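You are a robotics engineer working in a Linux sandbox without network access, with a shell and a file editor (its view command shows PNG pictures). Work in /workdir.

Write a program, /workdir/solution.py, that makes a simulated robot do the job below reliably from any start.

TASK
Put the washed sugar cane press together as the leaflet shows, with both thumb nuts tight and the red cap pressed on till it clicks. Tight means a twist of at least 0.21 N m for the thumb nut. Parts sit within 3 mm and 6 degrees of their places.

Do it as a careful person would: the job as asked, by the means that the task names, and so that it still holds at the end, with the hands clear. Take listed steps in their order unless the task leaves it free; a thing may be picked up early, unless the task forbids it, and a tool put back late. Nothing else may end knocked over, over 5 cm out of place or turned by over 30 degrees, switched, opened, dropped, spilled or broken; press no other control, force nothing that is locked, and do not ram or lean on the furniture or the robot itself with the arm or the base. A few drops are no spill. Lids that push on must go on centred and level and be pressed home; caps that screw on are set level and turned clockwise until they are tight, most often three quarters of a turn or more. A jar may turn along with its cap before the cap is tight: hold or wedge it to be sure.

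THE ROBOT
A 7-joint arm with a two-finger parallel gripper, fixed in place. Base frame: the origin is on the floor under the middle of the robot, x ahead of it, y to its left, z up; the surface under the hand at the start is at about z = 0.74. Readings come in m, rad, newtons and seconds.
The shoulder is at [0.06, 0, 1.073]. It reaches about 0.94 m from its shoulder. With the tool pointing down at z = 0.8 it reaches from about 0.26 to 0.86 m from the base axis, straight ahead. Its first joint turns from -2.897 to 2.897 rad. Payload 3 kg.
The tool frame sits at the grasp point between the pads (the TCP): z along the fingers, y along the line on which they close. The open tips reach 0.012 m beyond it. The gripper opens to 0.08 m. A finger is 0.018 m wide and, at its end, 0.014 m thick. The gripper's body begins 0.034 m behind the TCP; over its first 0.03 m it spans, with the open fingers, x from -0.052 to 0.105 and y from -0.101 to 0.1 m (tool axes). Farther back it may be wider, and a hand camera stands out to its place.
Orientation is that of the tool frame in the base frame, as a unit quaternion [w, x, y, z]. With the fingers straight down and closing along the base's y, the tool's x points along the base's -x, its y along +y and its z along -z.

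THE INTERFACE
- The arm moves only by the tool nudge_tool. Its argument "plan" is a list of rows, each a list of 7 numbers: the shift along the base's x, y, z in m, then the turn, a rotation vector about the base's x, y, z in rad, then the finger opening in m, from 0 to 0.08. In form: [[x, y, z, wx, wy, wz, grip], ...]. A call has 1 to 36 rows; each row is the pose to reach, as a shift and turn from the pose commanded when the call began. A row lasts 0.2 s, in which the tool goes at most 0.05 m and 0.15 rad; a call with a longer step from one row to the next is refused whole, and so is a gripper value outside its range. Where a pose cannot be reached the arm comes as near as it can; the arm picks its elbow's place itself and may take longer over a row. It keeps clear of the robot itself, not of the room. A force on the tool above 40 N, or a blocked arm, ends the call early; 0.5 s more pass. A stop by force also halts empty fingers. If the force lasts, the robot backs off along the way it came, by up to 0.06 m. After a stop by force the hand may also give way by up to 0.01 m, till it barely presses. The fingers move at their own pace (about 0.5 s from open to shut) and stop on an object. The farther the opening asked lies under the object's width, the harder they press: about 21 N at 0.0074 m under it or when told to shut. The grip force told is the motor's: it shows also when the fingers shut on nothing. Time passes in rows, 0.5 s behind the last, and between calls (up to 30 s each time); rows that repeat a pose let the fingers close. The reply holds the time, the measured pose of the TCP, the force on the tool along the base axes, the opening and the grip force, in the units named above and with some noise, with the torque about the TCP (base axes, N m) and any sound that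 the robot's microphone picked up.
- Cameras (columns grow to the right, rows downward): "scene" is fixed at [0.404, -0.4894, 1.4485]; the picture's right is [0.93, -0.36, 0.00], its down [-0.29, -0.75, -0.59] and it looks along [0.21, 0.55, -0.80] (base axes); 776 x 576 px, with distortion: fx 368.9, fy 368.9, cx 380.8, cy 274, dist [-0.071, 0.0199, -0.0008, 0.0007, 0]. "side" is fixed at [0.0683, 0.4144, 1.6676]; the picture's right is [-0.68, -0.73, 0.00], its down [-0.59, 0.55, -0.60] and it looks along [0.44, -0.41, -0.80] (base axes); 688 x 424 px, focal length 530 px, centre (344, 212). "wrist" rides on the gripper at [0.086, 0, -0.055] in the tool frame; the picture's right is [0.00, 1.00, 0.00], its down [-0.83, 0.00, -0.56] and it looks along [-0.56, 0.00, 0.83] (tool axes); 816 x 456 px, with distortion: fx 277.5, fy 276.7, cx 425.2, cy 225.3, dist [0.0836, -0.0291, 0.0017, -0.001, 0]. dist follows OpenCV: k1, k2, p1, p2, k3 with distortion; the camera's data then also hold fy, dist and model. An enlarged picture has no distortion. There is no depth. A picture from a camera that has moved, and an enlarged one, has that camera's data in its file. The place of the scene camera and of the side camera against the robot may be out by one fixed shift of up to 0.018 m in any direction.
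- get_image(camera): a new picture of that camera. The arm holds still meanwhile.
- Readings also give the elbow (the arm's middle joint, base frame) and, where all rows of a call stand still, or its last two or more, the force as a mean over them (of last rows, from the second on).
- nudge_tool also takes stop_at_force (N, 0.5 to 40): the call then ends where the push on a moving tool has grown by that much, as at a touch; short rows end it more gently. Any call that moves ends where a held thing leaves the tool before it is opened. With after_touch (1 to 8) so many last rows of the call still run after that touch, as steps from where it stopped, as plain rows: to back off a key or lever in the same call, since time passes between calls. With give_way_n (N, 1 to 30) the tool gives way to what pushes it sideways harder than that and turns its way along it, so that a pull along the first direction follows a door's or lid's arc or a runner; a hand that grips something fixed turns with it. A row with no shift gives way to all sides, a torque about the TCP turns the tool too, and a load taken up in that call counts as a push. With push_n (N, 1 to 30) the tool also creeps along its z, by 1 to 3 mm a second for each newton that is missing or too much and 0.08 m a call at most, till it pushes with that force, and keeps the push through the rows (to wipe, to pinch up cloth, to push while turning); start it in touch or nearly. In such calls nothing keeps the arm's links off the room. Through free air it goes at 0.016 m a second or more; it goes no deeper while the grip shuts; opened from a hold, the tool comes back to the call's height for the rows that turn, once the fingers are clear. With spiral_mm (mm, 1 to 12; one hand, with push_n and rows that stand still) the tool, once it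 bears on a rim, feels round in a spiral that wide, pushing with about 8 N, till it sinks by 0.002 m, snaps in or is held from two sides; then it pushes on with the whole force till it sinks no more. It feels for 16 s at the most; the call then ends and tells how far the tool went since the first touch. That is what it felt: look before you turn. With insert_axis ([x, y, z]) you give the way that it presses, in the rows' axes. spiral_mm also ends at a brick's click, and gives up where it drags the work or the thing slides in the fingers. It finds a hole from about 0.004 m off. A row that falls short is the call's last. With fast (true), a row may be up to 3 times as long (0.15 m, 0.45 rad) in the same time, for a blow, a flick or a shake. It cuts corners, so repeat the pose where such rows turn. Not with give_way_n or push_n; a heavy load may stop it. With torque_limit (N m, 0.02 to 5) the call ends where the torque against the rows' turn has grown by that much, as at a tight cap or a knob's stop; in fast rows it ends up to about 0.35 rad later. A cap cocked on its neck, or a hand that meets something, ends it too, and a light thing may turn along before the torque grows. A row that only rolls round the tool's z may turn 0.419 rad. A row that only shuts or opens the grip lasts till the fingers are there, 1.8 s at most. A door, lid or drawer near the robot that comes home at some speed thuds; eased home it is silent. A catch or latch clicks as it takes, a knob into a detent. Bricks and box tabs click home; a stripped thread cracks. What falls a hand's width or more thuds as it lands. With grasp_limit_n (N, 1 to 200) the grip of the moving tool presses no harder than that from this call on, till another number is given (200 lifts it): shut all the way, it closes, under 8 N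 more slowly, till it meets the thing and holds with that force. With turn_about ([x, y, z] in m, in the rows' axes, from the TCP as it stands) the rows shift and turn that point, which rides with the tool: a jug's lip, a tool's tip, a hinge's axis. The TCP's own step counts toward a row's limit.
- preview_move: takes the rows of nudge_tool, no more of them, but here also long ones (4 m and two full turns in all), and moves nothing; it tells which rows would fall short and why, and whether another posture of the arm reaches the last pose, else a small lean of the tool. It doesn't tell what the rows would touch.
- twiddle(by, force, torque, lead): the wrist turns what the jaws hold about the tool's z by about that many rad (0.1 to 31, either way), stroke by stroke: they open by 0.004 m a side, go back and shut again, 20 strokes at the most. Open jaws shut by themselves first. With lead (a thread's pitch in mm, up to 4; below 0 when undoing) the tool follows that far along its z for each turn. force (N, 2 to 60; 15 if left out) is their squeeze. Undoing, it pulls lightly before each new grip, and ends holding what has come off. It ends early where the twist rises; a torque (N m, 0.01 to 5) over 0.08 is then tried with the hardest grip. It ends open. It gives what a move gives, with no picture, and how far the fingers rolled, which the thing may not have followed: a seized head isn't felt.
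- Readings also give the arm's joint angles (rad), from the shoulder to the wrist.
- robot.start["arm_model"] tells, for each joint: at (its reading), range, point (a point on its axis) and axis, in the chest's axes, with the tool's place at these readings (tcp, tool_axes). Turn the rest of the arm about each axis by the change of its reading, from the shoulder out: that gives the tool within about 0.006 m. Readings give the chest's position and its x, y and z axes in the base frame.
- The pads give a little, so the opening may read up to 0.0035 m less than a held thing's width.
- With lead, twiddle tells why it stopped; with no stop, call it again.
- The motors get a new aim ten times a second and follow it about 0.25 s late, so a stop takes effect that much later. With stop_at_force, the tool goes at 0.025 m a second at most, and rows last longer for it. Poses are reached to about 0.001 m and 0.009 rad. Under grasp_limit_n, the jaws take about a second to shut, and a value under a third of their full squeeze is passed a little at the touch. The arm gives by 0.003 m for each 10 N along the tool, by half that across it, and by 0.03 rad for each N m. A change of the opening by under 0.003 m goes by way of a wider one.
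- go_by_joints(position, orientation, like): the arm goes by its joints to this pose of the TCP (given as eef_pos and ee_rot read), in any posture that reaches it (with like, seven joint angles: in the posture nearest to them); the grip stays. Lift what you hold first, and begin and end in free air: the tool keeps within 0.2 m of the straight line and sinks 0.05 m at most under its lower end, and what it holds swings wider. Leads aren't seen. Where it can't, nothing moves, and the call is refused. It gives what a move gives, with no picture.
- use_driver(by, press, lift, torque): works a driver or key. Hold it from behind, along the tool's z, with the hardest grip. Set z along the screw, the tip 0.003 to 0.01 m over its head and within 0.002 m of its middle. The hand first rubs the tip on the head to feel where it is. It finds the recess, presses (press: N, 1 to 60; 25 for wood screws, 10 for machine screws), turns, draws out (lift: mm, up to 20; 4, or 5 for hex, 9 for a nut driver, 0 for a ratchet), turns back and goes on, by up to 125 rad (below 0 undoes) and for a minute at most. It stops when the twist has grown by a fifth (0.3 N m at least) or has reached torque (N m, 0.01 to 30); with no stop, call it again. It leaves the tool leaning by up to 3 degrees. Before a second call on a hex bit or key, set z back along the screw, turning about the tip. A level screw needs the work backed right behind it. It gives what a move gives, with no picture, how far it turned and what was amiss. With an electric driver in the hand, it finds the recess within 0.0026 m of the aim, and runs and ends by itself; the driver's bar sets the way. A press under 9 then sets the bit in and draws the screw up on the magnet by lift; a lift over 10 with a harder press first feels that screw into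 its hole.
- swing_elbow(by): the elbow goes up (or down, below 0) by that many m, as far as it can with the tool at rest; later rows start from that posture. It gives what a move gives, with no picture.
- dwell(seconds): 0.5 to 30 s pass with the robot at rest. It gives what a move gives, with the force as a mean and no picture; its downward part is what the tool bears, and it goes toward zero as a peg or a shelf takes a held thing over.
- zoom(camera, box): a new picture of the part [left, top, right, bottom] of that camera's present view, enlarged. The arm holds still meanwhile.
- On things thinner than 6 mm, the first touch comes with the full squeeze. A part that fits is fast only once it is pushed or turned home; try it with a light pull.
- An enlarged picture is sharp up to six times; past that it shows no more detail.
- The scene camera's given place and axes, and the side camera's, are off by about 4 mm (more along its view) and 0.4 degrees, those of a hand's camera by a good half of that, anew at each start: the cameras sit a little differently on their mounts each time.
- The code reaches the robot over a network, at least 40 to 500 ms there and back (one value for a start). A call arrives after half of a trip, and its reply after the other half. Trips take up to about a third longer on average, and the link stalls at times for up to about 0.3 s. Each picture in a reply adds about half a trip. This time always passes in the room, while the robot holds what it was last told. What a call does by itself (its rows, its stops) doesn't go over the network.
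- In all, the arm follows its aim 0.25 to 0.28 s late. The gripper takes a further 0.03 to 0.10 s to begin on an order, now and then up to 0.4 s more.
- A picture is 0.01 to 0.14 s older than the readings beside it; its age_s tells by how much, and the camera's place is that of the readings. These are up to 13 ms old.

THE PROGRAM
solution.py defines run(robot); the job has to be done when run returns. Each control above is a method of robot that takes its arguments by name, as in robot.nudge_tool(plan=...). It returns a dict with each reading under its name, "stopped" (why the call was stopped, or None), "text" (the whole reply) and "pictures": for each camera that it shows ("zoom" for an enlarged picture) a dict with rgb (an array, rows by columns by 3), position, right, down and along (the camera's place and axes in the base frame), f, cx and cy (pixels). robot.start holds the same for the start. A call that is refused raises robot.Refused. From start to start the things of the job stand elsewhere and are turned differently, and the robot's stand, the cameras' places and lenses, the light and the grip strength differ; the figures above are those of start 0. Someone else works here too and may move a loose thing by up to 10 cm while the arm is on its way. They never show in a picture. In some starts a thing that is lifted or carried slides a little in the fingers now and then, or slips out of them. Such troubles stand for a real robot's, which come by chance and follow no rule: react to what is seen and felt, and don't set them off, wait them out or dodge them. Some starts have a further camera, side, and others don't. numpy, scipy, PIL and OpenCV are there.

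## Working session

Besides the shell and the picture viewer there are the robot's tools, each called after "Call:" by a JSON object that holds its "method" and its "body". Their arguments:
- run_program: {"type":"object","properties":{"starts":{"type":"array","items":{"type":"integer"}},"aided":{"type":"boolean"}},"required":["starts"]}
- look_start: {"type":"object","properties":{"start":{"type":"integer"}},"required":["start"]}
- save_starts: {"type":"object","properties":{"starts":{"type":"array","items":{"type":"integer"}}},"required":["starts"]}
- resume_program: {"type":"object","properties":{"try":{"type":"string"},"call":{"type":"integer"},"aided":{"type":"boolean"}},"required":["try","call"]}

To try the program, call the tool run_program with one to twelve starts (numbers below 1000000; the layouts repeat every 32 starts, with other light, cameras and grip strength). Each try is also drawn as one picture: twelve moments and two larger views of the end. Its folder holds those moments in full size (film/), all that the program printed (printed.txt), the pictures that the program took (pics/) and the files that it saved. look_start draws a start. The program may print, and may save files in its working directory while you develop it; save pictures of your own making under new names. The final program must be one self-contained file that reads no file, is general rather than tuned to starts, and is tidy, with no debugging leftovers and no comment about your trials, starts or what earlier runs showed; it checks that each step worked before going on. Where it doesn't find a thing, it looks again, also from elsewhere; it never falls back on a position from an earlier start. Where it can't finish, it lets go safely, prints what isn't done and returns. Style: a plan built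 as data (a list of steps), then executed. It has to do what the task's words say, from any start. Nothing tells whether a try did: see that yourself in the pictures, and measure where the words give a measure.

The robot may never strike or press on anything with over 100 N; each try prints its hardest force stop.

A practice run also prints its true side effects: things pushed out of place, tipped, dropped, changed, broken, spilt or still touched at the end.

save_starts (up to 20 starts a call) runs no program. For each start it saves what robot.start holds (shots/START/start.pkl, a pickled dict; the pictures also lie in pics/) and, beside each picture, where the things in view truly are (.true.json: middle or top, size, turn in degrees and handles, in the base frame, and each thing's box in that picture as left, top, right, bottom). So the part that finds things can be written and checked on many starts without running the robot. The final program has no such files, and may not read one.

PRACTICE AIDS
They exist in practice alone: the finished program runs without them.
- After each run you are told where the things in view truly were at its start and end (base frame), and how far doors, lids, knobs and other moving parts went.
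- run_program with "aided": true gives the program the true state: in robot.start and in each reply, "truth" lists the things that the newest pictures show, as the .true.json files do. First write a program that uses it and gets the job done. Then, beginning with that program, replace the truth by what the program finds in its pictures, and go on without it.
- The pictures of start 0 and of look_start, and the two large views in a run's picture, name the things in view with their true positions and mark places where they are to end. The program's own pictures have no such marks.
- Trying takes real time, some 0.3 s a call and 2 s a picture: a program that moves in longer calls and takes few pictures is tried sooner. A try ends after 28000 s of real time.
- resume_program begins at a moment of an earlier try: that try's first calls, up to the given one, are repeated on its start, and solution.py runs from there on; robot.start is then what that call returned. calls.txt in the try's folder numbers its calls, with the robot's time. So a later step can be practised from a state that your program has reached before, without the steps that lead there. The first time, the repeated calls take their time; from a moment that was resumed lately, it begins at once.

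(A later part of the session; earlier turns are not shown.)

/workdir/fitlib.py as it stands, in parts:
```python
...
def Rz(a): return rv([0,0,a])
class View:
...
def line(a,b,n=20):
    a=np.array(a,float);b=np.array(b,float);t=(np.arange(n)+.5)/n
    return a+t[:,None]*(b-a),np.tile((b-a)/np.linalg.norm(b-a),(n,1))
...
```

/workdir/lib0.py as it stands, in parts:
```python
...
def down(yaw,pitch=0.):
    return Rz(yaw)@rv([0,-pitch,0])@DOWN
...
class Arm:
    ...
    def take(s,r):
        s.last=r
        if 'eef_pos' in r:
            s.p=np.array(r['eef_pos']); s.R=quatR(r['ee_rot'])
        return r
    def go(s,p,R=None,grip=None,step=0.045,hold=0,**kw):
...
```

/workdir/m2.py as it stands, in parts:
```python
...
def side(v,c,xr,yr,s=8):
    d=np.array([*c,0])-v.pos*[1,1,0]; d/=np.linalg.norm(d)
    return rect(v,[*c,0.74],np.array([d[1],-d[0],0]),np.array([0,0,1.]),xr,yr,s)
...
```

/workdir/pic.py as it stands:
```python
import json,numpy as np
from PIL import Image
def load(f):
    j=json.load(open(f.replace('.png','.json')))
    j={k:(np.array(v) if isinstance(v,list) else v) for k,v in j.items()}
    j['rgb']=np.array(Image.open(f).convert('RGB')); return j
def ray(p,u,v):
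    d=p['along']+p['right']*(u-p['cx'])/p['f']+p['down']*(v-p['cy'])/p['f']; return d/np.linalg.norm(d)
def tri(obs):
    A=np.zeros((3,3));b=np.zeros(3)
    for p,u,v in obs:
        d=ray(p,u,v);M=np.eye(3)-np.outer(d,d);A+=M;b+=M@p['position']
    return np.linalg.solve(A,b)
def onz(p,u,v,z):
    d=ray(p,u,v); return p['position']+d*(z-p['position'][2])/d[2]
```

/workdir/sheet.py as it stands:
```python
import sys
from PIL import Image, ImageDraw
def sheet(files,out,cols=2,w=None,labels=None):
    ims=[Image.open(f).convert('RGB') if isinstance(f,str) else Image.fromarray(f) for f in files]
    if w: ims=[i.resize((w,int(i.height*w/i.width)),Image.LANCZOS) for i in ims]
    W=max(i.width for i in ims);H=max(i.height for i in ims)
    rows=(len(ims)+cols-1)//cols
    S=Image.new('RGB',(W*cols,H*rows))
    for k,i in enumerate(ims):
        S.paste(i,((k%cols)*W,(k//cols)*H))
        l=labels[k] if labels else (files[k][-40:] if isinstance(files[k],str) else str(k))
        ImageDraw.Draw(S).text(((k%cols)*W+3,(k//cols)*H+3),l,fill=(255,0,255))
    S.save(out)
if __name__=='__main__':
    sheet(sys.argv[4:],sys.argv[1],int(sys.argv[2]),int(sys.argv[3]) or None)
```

View /workdir/tmp/a.png

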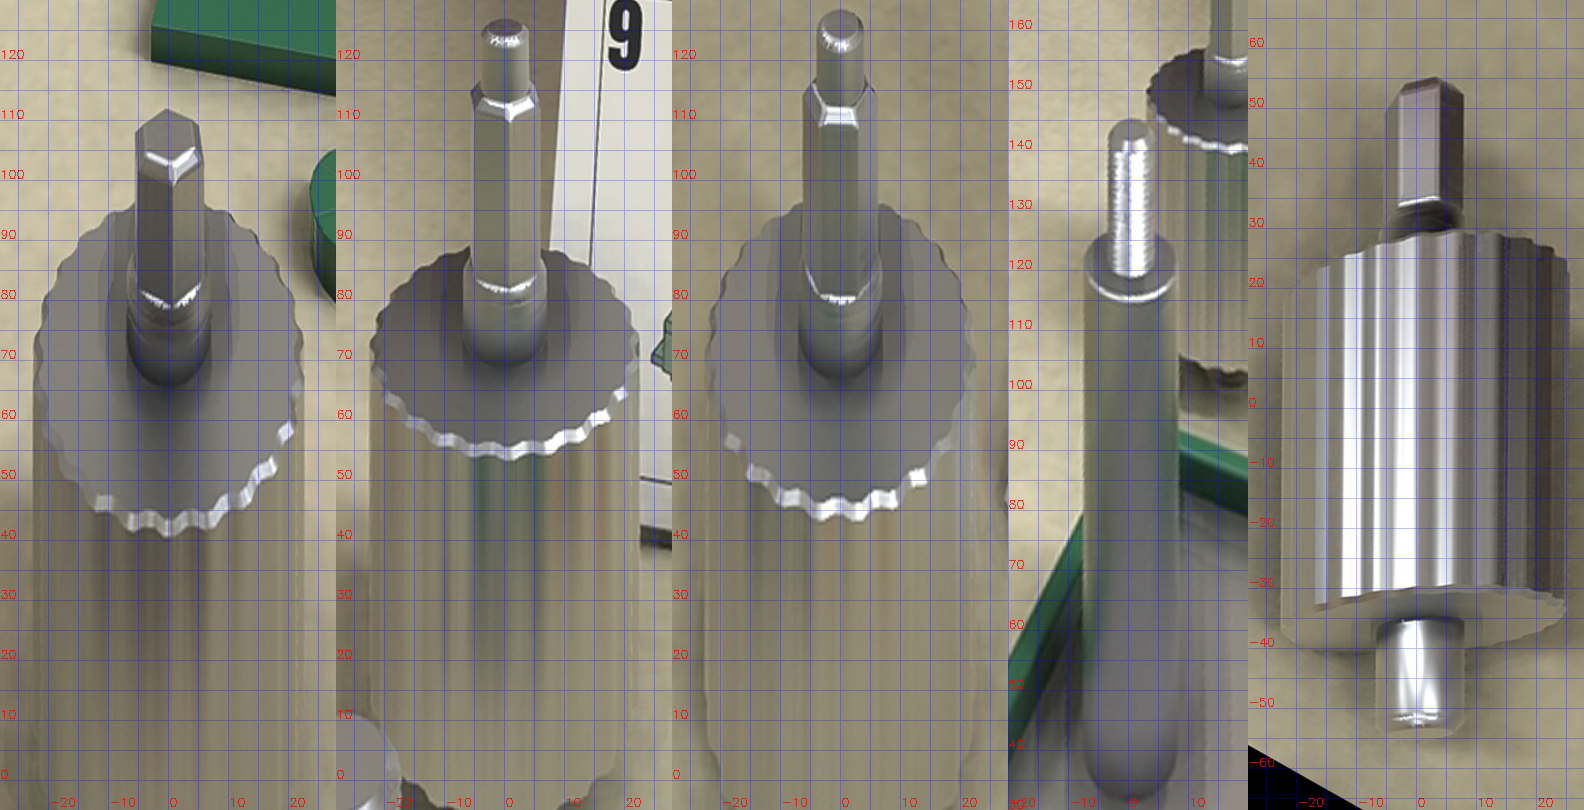

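View /workdir/tmp/b.png

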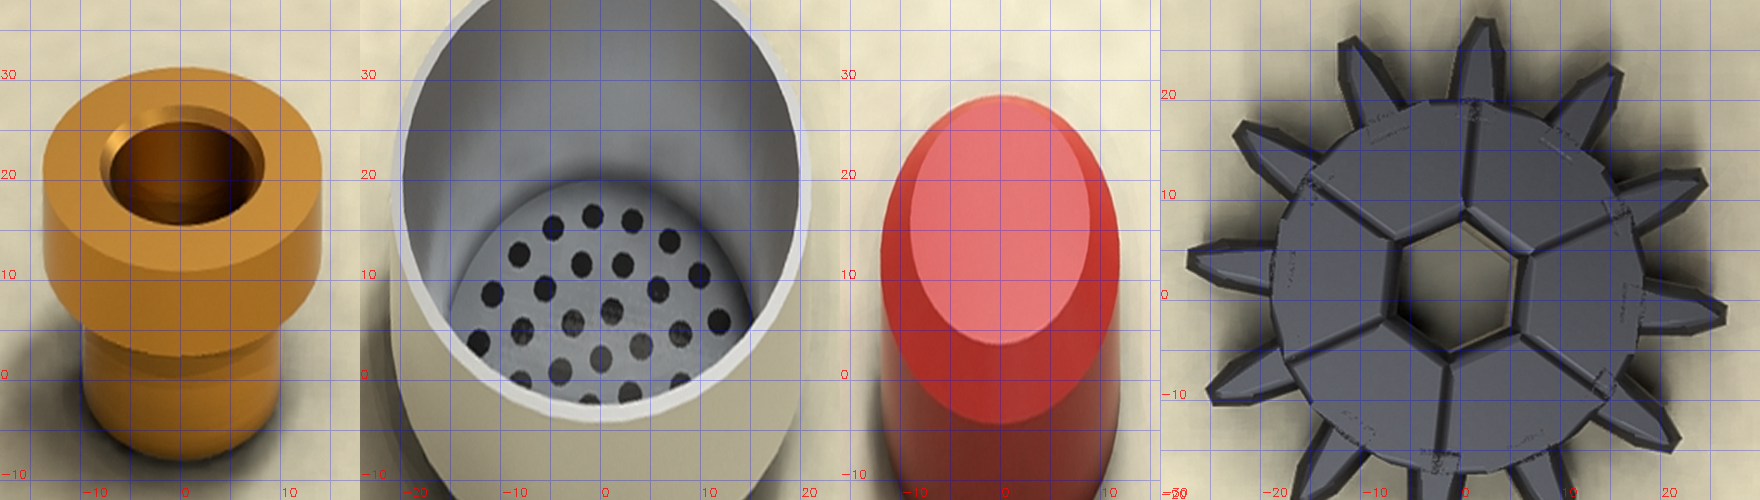

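```bash
cd /workdir
cat > d1.py <<'E'
import numpy as np, cv2, pickle, json, glob, time
from sheet import sheet
from fitlib import Rz
def project(p,P):
    q=(P-p['position'])@np.array([p['right'],p['down'],p['along']]).T
    z=np.maximum(q[...,2],1e-3);x=q[...,0]/z;y=q[...,1]/z
    bad=(x*x+y*y>3.5)
    if 'dist' in p:
        k1,k2,p1,p2,k3=p['dist'];r2=x*x+y*y;s=1+r2*(k1+r2*(k2+r2*k3))
        x,y=x*s+2*p1*x*y+p2*(r2+2*x*x),y*s+p1*(r2+2*y*y)+2*p2*x*y
    uv=np.stack([p['cx']-.5+p['f']*x,p['cy']-.5+p.get('fy',p['f'])*y],-1); uv[bad]=-99
    return uv
S=0.003
X,Y=np.meshgrid(np.arange(-0.1,1.0,S),np.arange(-0.7,0.95,S))
def tmpl(yaw):
    g=np.arange(-45,46)*S;x,y=np.meshgrid(g,g);c,s=np.cos(yaw),np.sin(yaw);u=c*x+s*y;v=-s*x+c*y
    d=np.maximum(abs(u+0.0255)-0.074,abs(v)-0.1095)
    rim=(d<0.001)&(d>-0.006)
    r=np.min([np.hypot(u-a,v-b) for a,b in[(-.0161,0),(.0163,.036),(.0163,-.036)]],0)
    ring=(r<0.017); floor=(d<-0.012)&(r>0.025)
    return (0.6*rim/rim.sum()+0.4*ring/ring.sum()-floor/floor.sum()).astype(np.float32)
out={}
for s in range(16):
    st=pickle.load(open(f'shots/{s}/start.pkl','rb'))
    res=[]
    for k,p in st['pictures'].items():
        c=p['rgb'].astype(np.float32)+8
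        g=((c[...,1]>1.12*c[...,0])&(c[...,1]>1.03*c[...,2])).astype(np.float32)
        uv=project(p,np.stack([X,Y,X*0+0.79],-1)).astype(np.float32)
        m=cv2.remap(g,uv[...,0],uv[...,1],cv2.INTER_LINEAR)
        best=max(((lambda r:(r[1],r[3],a))(cv2.minMaxLoc(cv2.filter2D(m,-1,tmpl(a)))) for a in np.radians(np.arange(0,360,6))))
        res.append((round(best[0],2),k,round(X[0,best[1][0]],3),round(Y[best[1][1],0],3),round(np.degrees(best[2]))))
    b=max(res); out[s]=b
    T={}
    for f in glob.glob(f'shots/{s}/pics/*.true.json'):
        for t in json.load(open(f))['things']: T[(t['name'],tuple(t['centre']))]=t
    P=np.array([k[1] for k in T])-[b[2],b[3],0]; Q=P@Rz(np.radians(b[4]))
    w=st['pictures']['wrist']
    print(s,[tuple(map(lambda a:a if isinstance(a,str) else float(a),r)) for r in res],'r %.2f az %.0f'%(np.hypot(b[2]-.06,b[3]),np.degrees(np.arctan2(b[3],b[2]-.06))),Q.min(0)[:2].round(2),Q.max(0)[:2].round(2),(w['position']-st['eef_pos']).round(4),w['along'][[0,1]],w['right'][[0,2]])
pickle.dump(out,open('tmp/bases.pkl','wb'))
E
python3 d1.py
```

```text
0 [(0.85, 'scene', 0.593, -0.022, 0.0), (0.86, 'wrist', 0.608, -0.022, 0.0), (0.89, 'side', 0.602, -0.016, 0.0)] r 0.54 az -2 [-0.22 -0.42] [0.23 0.36] [-0.0859  0.0006  0.0547] [5.621e-01 5.000e-04] [0.0014 0.0016]
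1 [(0.4, 'scene', 0.164, 0.452, 204.0), (0.72, 'wrist', 0.479, 0.377, 48.0), (0.66, 'side', 0.479, 0.395, 48.0)] r 0.56 az 42 [-0.21 -0.42] [0.17 0.48] [-0.085   0.0004  0.0547] [ 5.619e-01 -3.000e-04] [-0.0007 -0.0008]
2 [(0.69, 'scene', 0.518, 0.233, 0.0), (0.84, 'wrist', 0.509, 0.23, 0.0), (0.91, 'side', 0.518, 0.233, 0.0)] r 0.51 az 27 [-0.21 -0.4 ] [0.21 0.27] [-0.0849 -0.0005  0.0546] [0.5631 0.0012] [-0.0013  0.0007]
3 [(0.42, 'scene', 0.374, 0.509, 228.0), (0.78, 'wrist', 0.548, 0.38, 42.0), (0.86, 'side', 0.554, 0.374, 48.0)] r 0.62 az 37 [-0.21 -0.35] [0.19 0.3 ] [-0.0852 -0.0008  0.0548] [5.62e-01 3.00e-04] [-0.0008 -0.0003]
4 [(0.55, 'scene', 0.551, 0.323, 42.0), (0.65, 'wrist', 0.554, 0.314, 42.0), (0.69, 'side', 0.557, 0.32, 48.0)] r 0.59 az 33 [-0.23 -0.41] [0.13 0.34] [-0.0849  0.      0.0549] [0.5624 0.0006] [0.0006 0.0011]
5 [(0.88, 'scene', 0.71, -0.085, 0.0), (0.45, 'wrist', 0.704, -0.076, 0.0), (0.86, 'side', 0.71, -0.076, 0.0)] r 0.66 az -7 [-0.24 -0.41] [0.12 0.43] [-0.0862 -0.0004  0.0547] [ 0.5634 -0.0012] [ 0.0012 -0.0005]
6 [(0.83, 'scene', 0.596, 0.155, 0.0), (0.83, 'wrist', 0.611, 0.119, 0.0), (0.85, 'side', 0.599, 0.146, 0.0)] r 0.56 az 15 [-0.2  -0.45] [0.22 0.38] [-0.0849  0.0003  0.0548] [5.621e-01 1.000e-04] [-0.0002 -0.    ]
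7 [(0.41, 'scene', 0.35, 0.512, 42.0), (0.83, 'wrist', 0.341, 0.521, 42.0), (0.73, 'side', 0.353, 0.515, 48.0)] r 0.59 az 62 [-0.2  -0.47] [0.18 0.31] [-0.0857 -0.0011  0.0544] [0.5623 0.0008] [-0.0001  0.0009]
8 [(0.8, 'scene', 0.662, -0.136, 0.0), (0.6, 'wrist', 0.647, -0.13, 0.0), (0.78, 'side', 0.656, -0.118, 0.0)] r 0.62 az -13 [-0.24 -0.49] [0.16 0.38] [-0.0869  0.0002  0.0543] [0.5617 0.    ] [0.0004 0.0003]
9 [(0.87, 'scene', 0.707, -0.043, 0.0), (0.92, 'wrist', 0.704, -0.022, 0.0), (0.87, 'side', 0.71, -0.037, 0.0)] r 0.64 az -2 [-0.22 -0.36] [0.17 0.47] [-0.0865 -0.0002  0.0546] [0.5629 0.0007] [-0.0011  0.0002]
10 [(0.37, 'scene', 0.203, 0.434, 66.0), (0.68, 'wrist', 0.482, 0.317, 42.0), (0.56, 'side', 0.467, 0.308, 42.0)] r 0.53 az 37 [-0.23 -0.5 ] [0.12 0.32] [-0.0859  0.0008  0.0543] [ 5.631e-01 -1.000e-04] [0.0005 0.0003]
11 [(0.57, 'scene', 0.419, 0.374, 42.0), (0.77, 'wrist', 0.41, 0.38, 42.0), (0.8, 'side', 0.422, 0.368, 42.0)] r 0.52 az 45 [-0.22 -0.44] [0.13 0.4 ] [-0.086  -0.0005  0.0548] [ 0.5614 -0.0006] [0.0017 0.0004]
12 [(0.87, 'scene', 0.488, 0.386, 42.0), (0.81, 'wrist', 0.482, 0.377, 48.0), (0.65, 'side', 0.488, 0.392, 48.0)] r 0.58 az 42 [-0.23 -0.46] [0.16 0.46] [-0.0847  0.0002  0.0546] [0.5628 0.0009] [-0.0008  0.0005]
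13 [(0.84, 'scene', 0.56, -0.037, 0.0), (0.92, 'wrist', 0.557, -0.019, 0.0), (0.79, 'side', 0.554, -0.034, 0.0)] r 0.50 az -2 [-0.22 -0.36] [0.24 0.4 ] [-0.0862 -0.001   0.0543] [ 0.563 -0.   ] [0.0007 0.0004]
14 [(0.61, 'scene', 0.512, 0.503, 42.0), (0.29, 'wrist', 0.524, 0.344, 90.0), (0.76, 'side', 0.509, 0.5, 42.0)] r 0.67 az 48 [-0.23 -0.45] [0.13 0.3 ] [-0.0849  0.      0.0544] [0.5632 0.0012] [0.     0.0014]
15 [(0.71, 'scene', 0.617, -0.061, 0.0), (0.9, 'wrist', 0.608, -0.07, 0.0), (0.82, 'side', 0.617, -0.061, 0.0)] r 0.55 az -7 [-0.24 -0.48] [0.22 0.31] [-0.0853 -0.0007  0.0545] [0.5622 0.0015] [0.0001 0.0018]
```

```bash
cd /workdir; cat > e1.py <<'E'
def run(robot):
    import sys
    sys.stdout=open('log.txt','w')
    a=Arm(robot)
    def m(tag):
        r=robot.get_image(camera='wrist'); z=r['pictures']['wrist']
        if tag=='first': print([k for k in r])
        r=a.take(robot.dwell(seconds=0.5))
        Rc=np.array([z['right'],z['down'],z['along']]).T
        N=np.array([[0,1,0],[-.8269,0,-.5623],[-.5623,0,.8269]]).T
        print(tag,a.p,z['position'],'mount',np.round(1e3*a.R.T@(z['position']-a.p),1),np.round(1e3*Rot.from_matrix(a.R.T@Rc@N.T).as_rotvec(),1),r['joint angles'][:3])
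    m('first');m('a');m('a')
    for p,yaw in [([0.55,0,0.98],0),([0.55,0,0.97],0),([0.56,0,0.97],0),([0.55,0,0.98],0),([0.55,0,0.98],1.5),([0.55,0,0.98],3.0)]:
        a.go(p,down(yaw)); m('b'); m('b'); m('b')
    a.go([0.55,-0.1,1.05],down(1.5));a.go([0.55,-0.1,1.05],down(-0.15,0.55))
    a.go([0.62,-0.13,1.05],down(-0.15,0.55))
    robot.zoom(camera='wrist',box=[325,118,405,182])
    sys.stdout.close(); sys.stdout=sys.__stdout__
E
cat lib0.py e1.py > solution.py
```

```text
(no output)
```

Call:
{"method": "run_program", "body": {"starts": [0]}}

```text
start 0: the program ran to its end; ended at 54 s after 52 calls; force stops 0; side effects: none; picture: runs/007_start0/film.png
truly, at the start (base frame, m): juice strainer middle [0.532, -0.346, 0.751], turned -131.0 degrees; bronze bushing middle [0.7, 0.006, 0.751], turned -61.0 degrees; bronze bushing middle [0.558, -0.432, 0.751], turned -84.0 degrees; bronze bushing middle [0.39, -0.034, 0.751], turned 98.0 degrees; short roller middle [0.385, 0.284, 0.793], turned -67.0 degrees; short roller middle [0.832, 0.341, 0.762], turned 70.0 degrees; long roller middle [0.731, 0.094, 0.802], turned -6.0 degrees; top plate middle [0.546, 0.226, 0.746], turned -85.0 degrees; gear middle [0.446, -0.219, 0.747], turned -126.0 degrees; gear middle [0.715, -0.128, 0.747], turned -83.0 degrees; gear middle [0.561, -0.206, 0.747], turned 155.0 degrees; crank middle [0.475, 0.212, 0.771], turned -87.0 degrees; thumb nut middle [0.395, 0.103, 0.746], turned 48.0 degrees; thumb nut middle [0.49, -0.075, 0.746], turned -147.0 degrees; crank cap middle [0.437, -0.351, 0.748], turned 73.0 degrees
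truly, at the end (base frame, m): juice strainer middle [0.532, -0.346, 0.751], turned -131.0 degrees; bronze bushing middle [0.7, 0.006, 0.751], turned -61.0 degrees; bronze bushing middle [0.558, -0.432, 0.751], turned -84.0 degrees; bronze bushing middle [0.39, -0.034, 0.751], turned 98.0 degrees; short roller middle [0.385, 0.284, 0.793], turned -67.0 degrees; short roller middle [0.832, 0.341, 0.762], turned 70.0 degrees; long roller middle [0.731, 0.094, 0.802], turned -6.0 degrees; top plate middle [0.546, 0.226, 0.746], turned -85.0 degrees; gear middle [0.446, -0.219, 0.747], turned -126.0 degrees; gear middle [0.715, -0.128, 0.747], turned -83.0 degrees; gear middle [0.561, -0.206, 0.747], turned 155.0 degrees; crank middle [0.475, 0.212, 0.771], turned -87.0 degrees; thumb nut middle [0.395, 0.103, 0.746], turned 48.0 degrees; thumb nut middle [0.49, -0.075, 0.746], turned -147.0 degrees; crank cap middle [0.437, -0.351, 0.748], turned 73.0 degrees; leaflet middle [0.889, -0.099, 0.873], turned -85.0 degrees
```

```bash
cd /workdir; d=$(ls -d runs/* | tail -1); echo $d; grep -v ^go $d/log.txt; cp $d/pics/*zoom.png tmp/a.png
```

```text
runs/007_start0
['stopped', 'text', 'taken', 'pictures']
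first [ 0.3108 -0.2605  1.0842] [ 0.2247 -0.2599  1.1389] mount [ 86.1   0.6 -54.7] [-1.5  0.4  1.7] [-0.576, -0.607, -0.206]
a [ 0.3108 -0.2605  1.0842] [ 0.2248 -0.2599  1.1389] mount [ 86.    0.6 -54.7] [-1.6  0.2  1.3] [-0.576, -0.607, -0.206]
a [ 0.3108 -0.2605  1.0842] [ 0.2248 -0.2598  1.1389] mount [ 86.    0.7 -54.7] [-1.6  0.2  1.2] [-0.576, -0.607, -0.206]
b [ 5.471e-01 -3.000e-04  9.802e-01] [4.6170e-01 3.0000e-04 1.0348e+00] mount [ 85.4   0.6 -54.6] [-1.7  0.1  1.3] [-0.25, -0.058, 0.248]
b [ 5.471e-01 -3.000e-04  9.802e-01] [4.6170e-01 3.0000e-04 1.0348e+00] mount [ 85.4   0.6 -54.6] [-1.6  0.2  1.2] [-0.25, -0.058, 0.248]
b [ 5.471e-01 -3.000e-04  9.802e-01] [4.6170e-01 3.0000e-04 1.0348e+00] mount [ 85.4   0.6 -54.6] [-1.6  0.2  1.2] [-0.25, -0.058, 0.248]
b [ 5.517e-01 -5.000e-04  9.703e-01] [4.6580e-01 4.0000e-04 1.0248e+00] mount [ 85.9   0.9 -54.5] [-1.9  0.   1.4] [-0.248, -0.028, 0.248]
b [ 5.517e-01 -5.000e-04  9.702e-01] [4.6570e-01 3.0000e-04 1.0248e+00] mount [ 86.    0.8 -54.6] [-1.9 -0.   1.4] [-0.248, -0.028, 0.248]
b [ 5.517e-01 -5.000e-04  9.702e-01] [4.6570e-01 3.0000e-04 1.0248e+00] mount [ 86.    0.8 -54.6] [-1.9 -0.   1.4] [-0.248, -0.028, 0.248]
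b [5.606e-01 6.000e-04 9.704e-01] [0.4749 0.0011 1.025 ] mount [ 85.7   0.5 -54.6] [-1.5  0.3  1.4] [-0.248, -0.002, 0.248]
b [5.606e-01 6.000e-04 9.704e-01] [4.749e-01 1.000e-03 1.025e+00] mount [ 85.7   0.4 -54.6] [-1.5  0.2  1.4] [-0.248, -0.002, 0.248]
b [5.606e-01 6.000e-04 9.704e-01] [4.749e-01 1.000e-03 1.025e+00] mount [ 85.7   0.4 -54.6] [-1.5  0.2  1.5] [-0.248, -0.002, 0.248]
b [5.499e-01 3.000e-04 9.789e-01] [4.6400e-01 1.0000e-03 1.0334e+00] mount [ 85.9   0.7 -54.5] [-2.  -0.5  1.5] [-0.246, -0.047, 0.246]
b [5.499e-01 3.000e-04 9.790e-01] [4.6410e-01 1.0000e-03 1.0333e+00] mount [ 85.8   0.7 -54.3] [-1.9 -0.1  1.5] [-0.246, -0.047, 0.246]
b [5.499e-01 3.000e-04 9.790e-01] [4.6410e-01 1.0000e-03 1.0333e+00] mount [ 85.8   0.7 -54.3] [-1.9 -0.1  1.5] [-0.246, -0.047, 0.246]
b [5.509e-01 1.000e-04 9.800e-01] [ 0.5445 -0.0845  1.0345] mount [ 84.8   0.3 -54.5] [ 0.2 -1.4 -0.9] [-0.194, -0.045, 0.194]
b [5.509e-01 1.000e-04 9.800e-01] [ 0.5445 -0.0845  1.0345] mount [ 84.8   0.3 -54.5] [ 0.1 -1.6  0.2] [-0.194, -0.045, 0.194]
b [5.509e-01 1.000e-04 9.800e-01] [ 0.5444 -0.0845  1.0345] mount [ 84.9   0.4 -54.5] [ 0.2 -1.5  0.2] [-0.194, -0.045, 0.194]
b [ 5.498e-01 -1.000e-04  9.811e-01] [ 0.6343 -0.0114  1.0358] mount [ 85.3  -0.7 -54.6] [ 0.1 -0.9 -0. ] [-0.143, -0.051, 0.141]
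b [ 5.498e-01 -1.000e-04  9.811e-01] [ 0.6343 -0.0115  1.0357] mount [ 85.4  -0.6 -54.5] [ 0.  -0.9  1.1] [-0.143, -0.051, 0.141]
b [ 5.498e-01 -1.000e-04  9.811e-01] [ 0.6343 -0.0115  1.0357] mount [ 85.4  -0.6 -54.5] [ 0.  -0.9  1.1] [-0.143, -0.051, 0.141]
```

View /workdir/tmp/a.png

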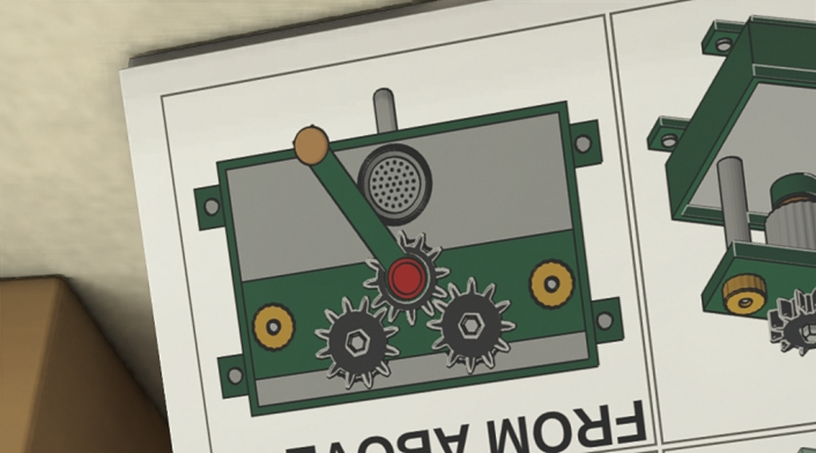

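```bash
cd /workdir
cat > m3.py <<'E'
from fitlib import *
from lib0 import down
from PIL import Image
import itertools
boxes=[(-.022,.022,-.102,.1,-.064,-.034),(-.032,.032,-.102,.1,-.105,-.064),(-.052,-.03,-.018,.018,-.095,-.045),(.068,.105,-.014,.014,-.08,-.04),(-.009,.009,.04,.054,-.006,.012),(-.009,.009,-.054,-.04,-.006,.012)]
ims=[]
for k,yaw,sh in [('059',-0.37,0),('062',-0.37+np.pi/2,0),('066',-0.37-np.pi/2,0),('069',-0.37+np.pi*3/4+1.0333,0)]:
    v=View(load(f'runs/005_start0/pics/{k}_zoom.png')); R=down(yaw); p=np.array([0.5,-0.12,1.0])+[0.009,0.003,0]
    im=v.rgb.copy()
    for b in boxes:
        C=np.array(list(itertools.product(b[0:2],b[2:4],b[4:6])))
        uv=v.project(C@R.T+p,np.zeros(6))
        for i in range(8):
            for j in (1,2,4):
                if i&j==0: cv2.line(im,tuple(uv[i].astype(int)),tuple(uv[i|j].astype(int)),(255,0,255),1,cv2.LINE_AA)
    ims.append(im[200:540,130:630])
im=np.array(Image.open('runs/007_start0/pics/'+[f for f in __import__('os').listdir('runs/007_start0/pics') if f.endswith('zoom.png')][0]).convert('RGB'))
src=np.float32([[217,162],[566,101],[598,365],[252,415]]); s=2.2
dst=np.float32([[-109.5,-99.5],[109.5,-99.5],[109.5,48.5],[-109.5,48.5]])*s+[250,235]
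H=cv2.getPerspectiveTransform(src,dst.astype(np.float32)); w=cv2.warpPerspective(im,H,(500,340))
q=(cv2.perspectiveTransform(np.float32([[[311,145],[407,277],[358,342],[471,326]]]),H)[0]-[250,235])/s; print(q, np.degrees(np.arctan2(*(q[0]-q[1]))))
Image.fromarray(np.vstack([np.hstack(ims[:2]+[w]),np.hstack(ims[2:]+[w*0])])).save('tmp/a.png')
E
python3 m3.py
```

```text
[[-48.72125105 -99.81820497]
 [  0.1080461  -16.94891496]
 [-35.72724776  15.54031372]
 [ 35.60035012  16.14832098]] -149.4920163724981
```

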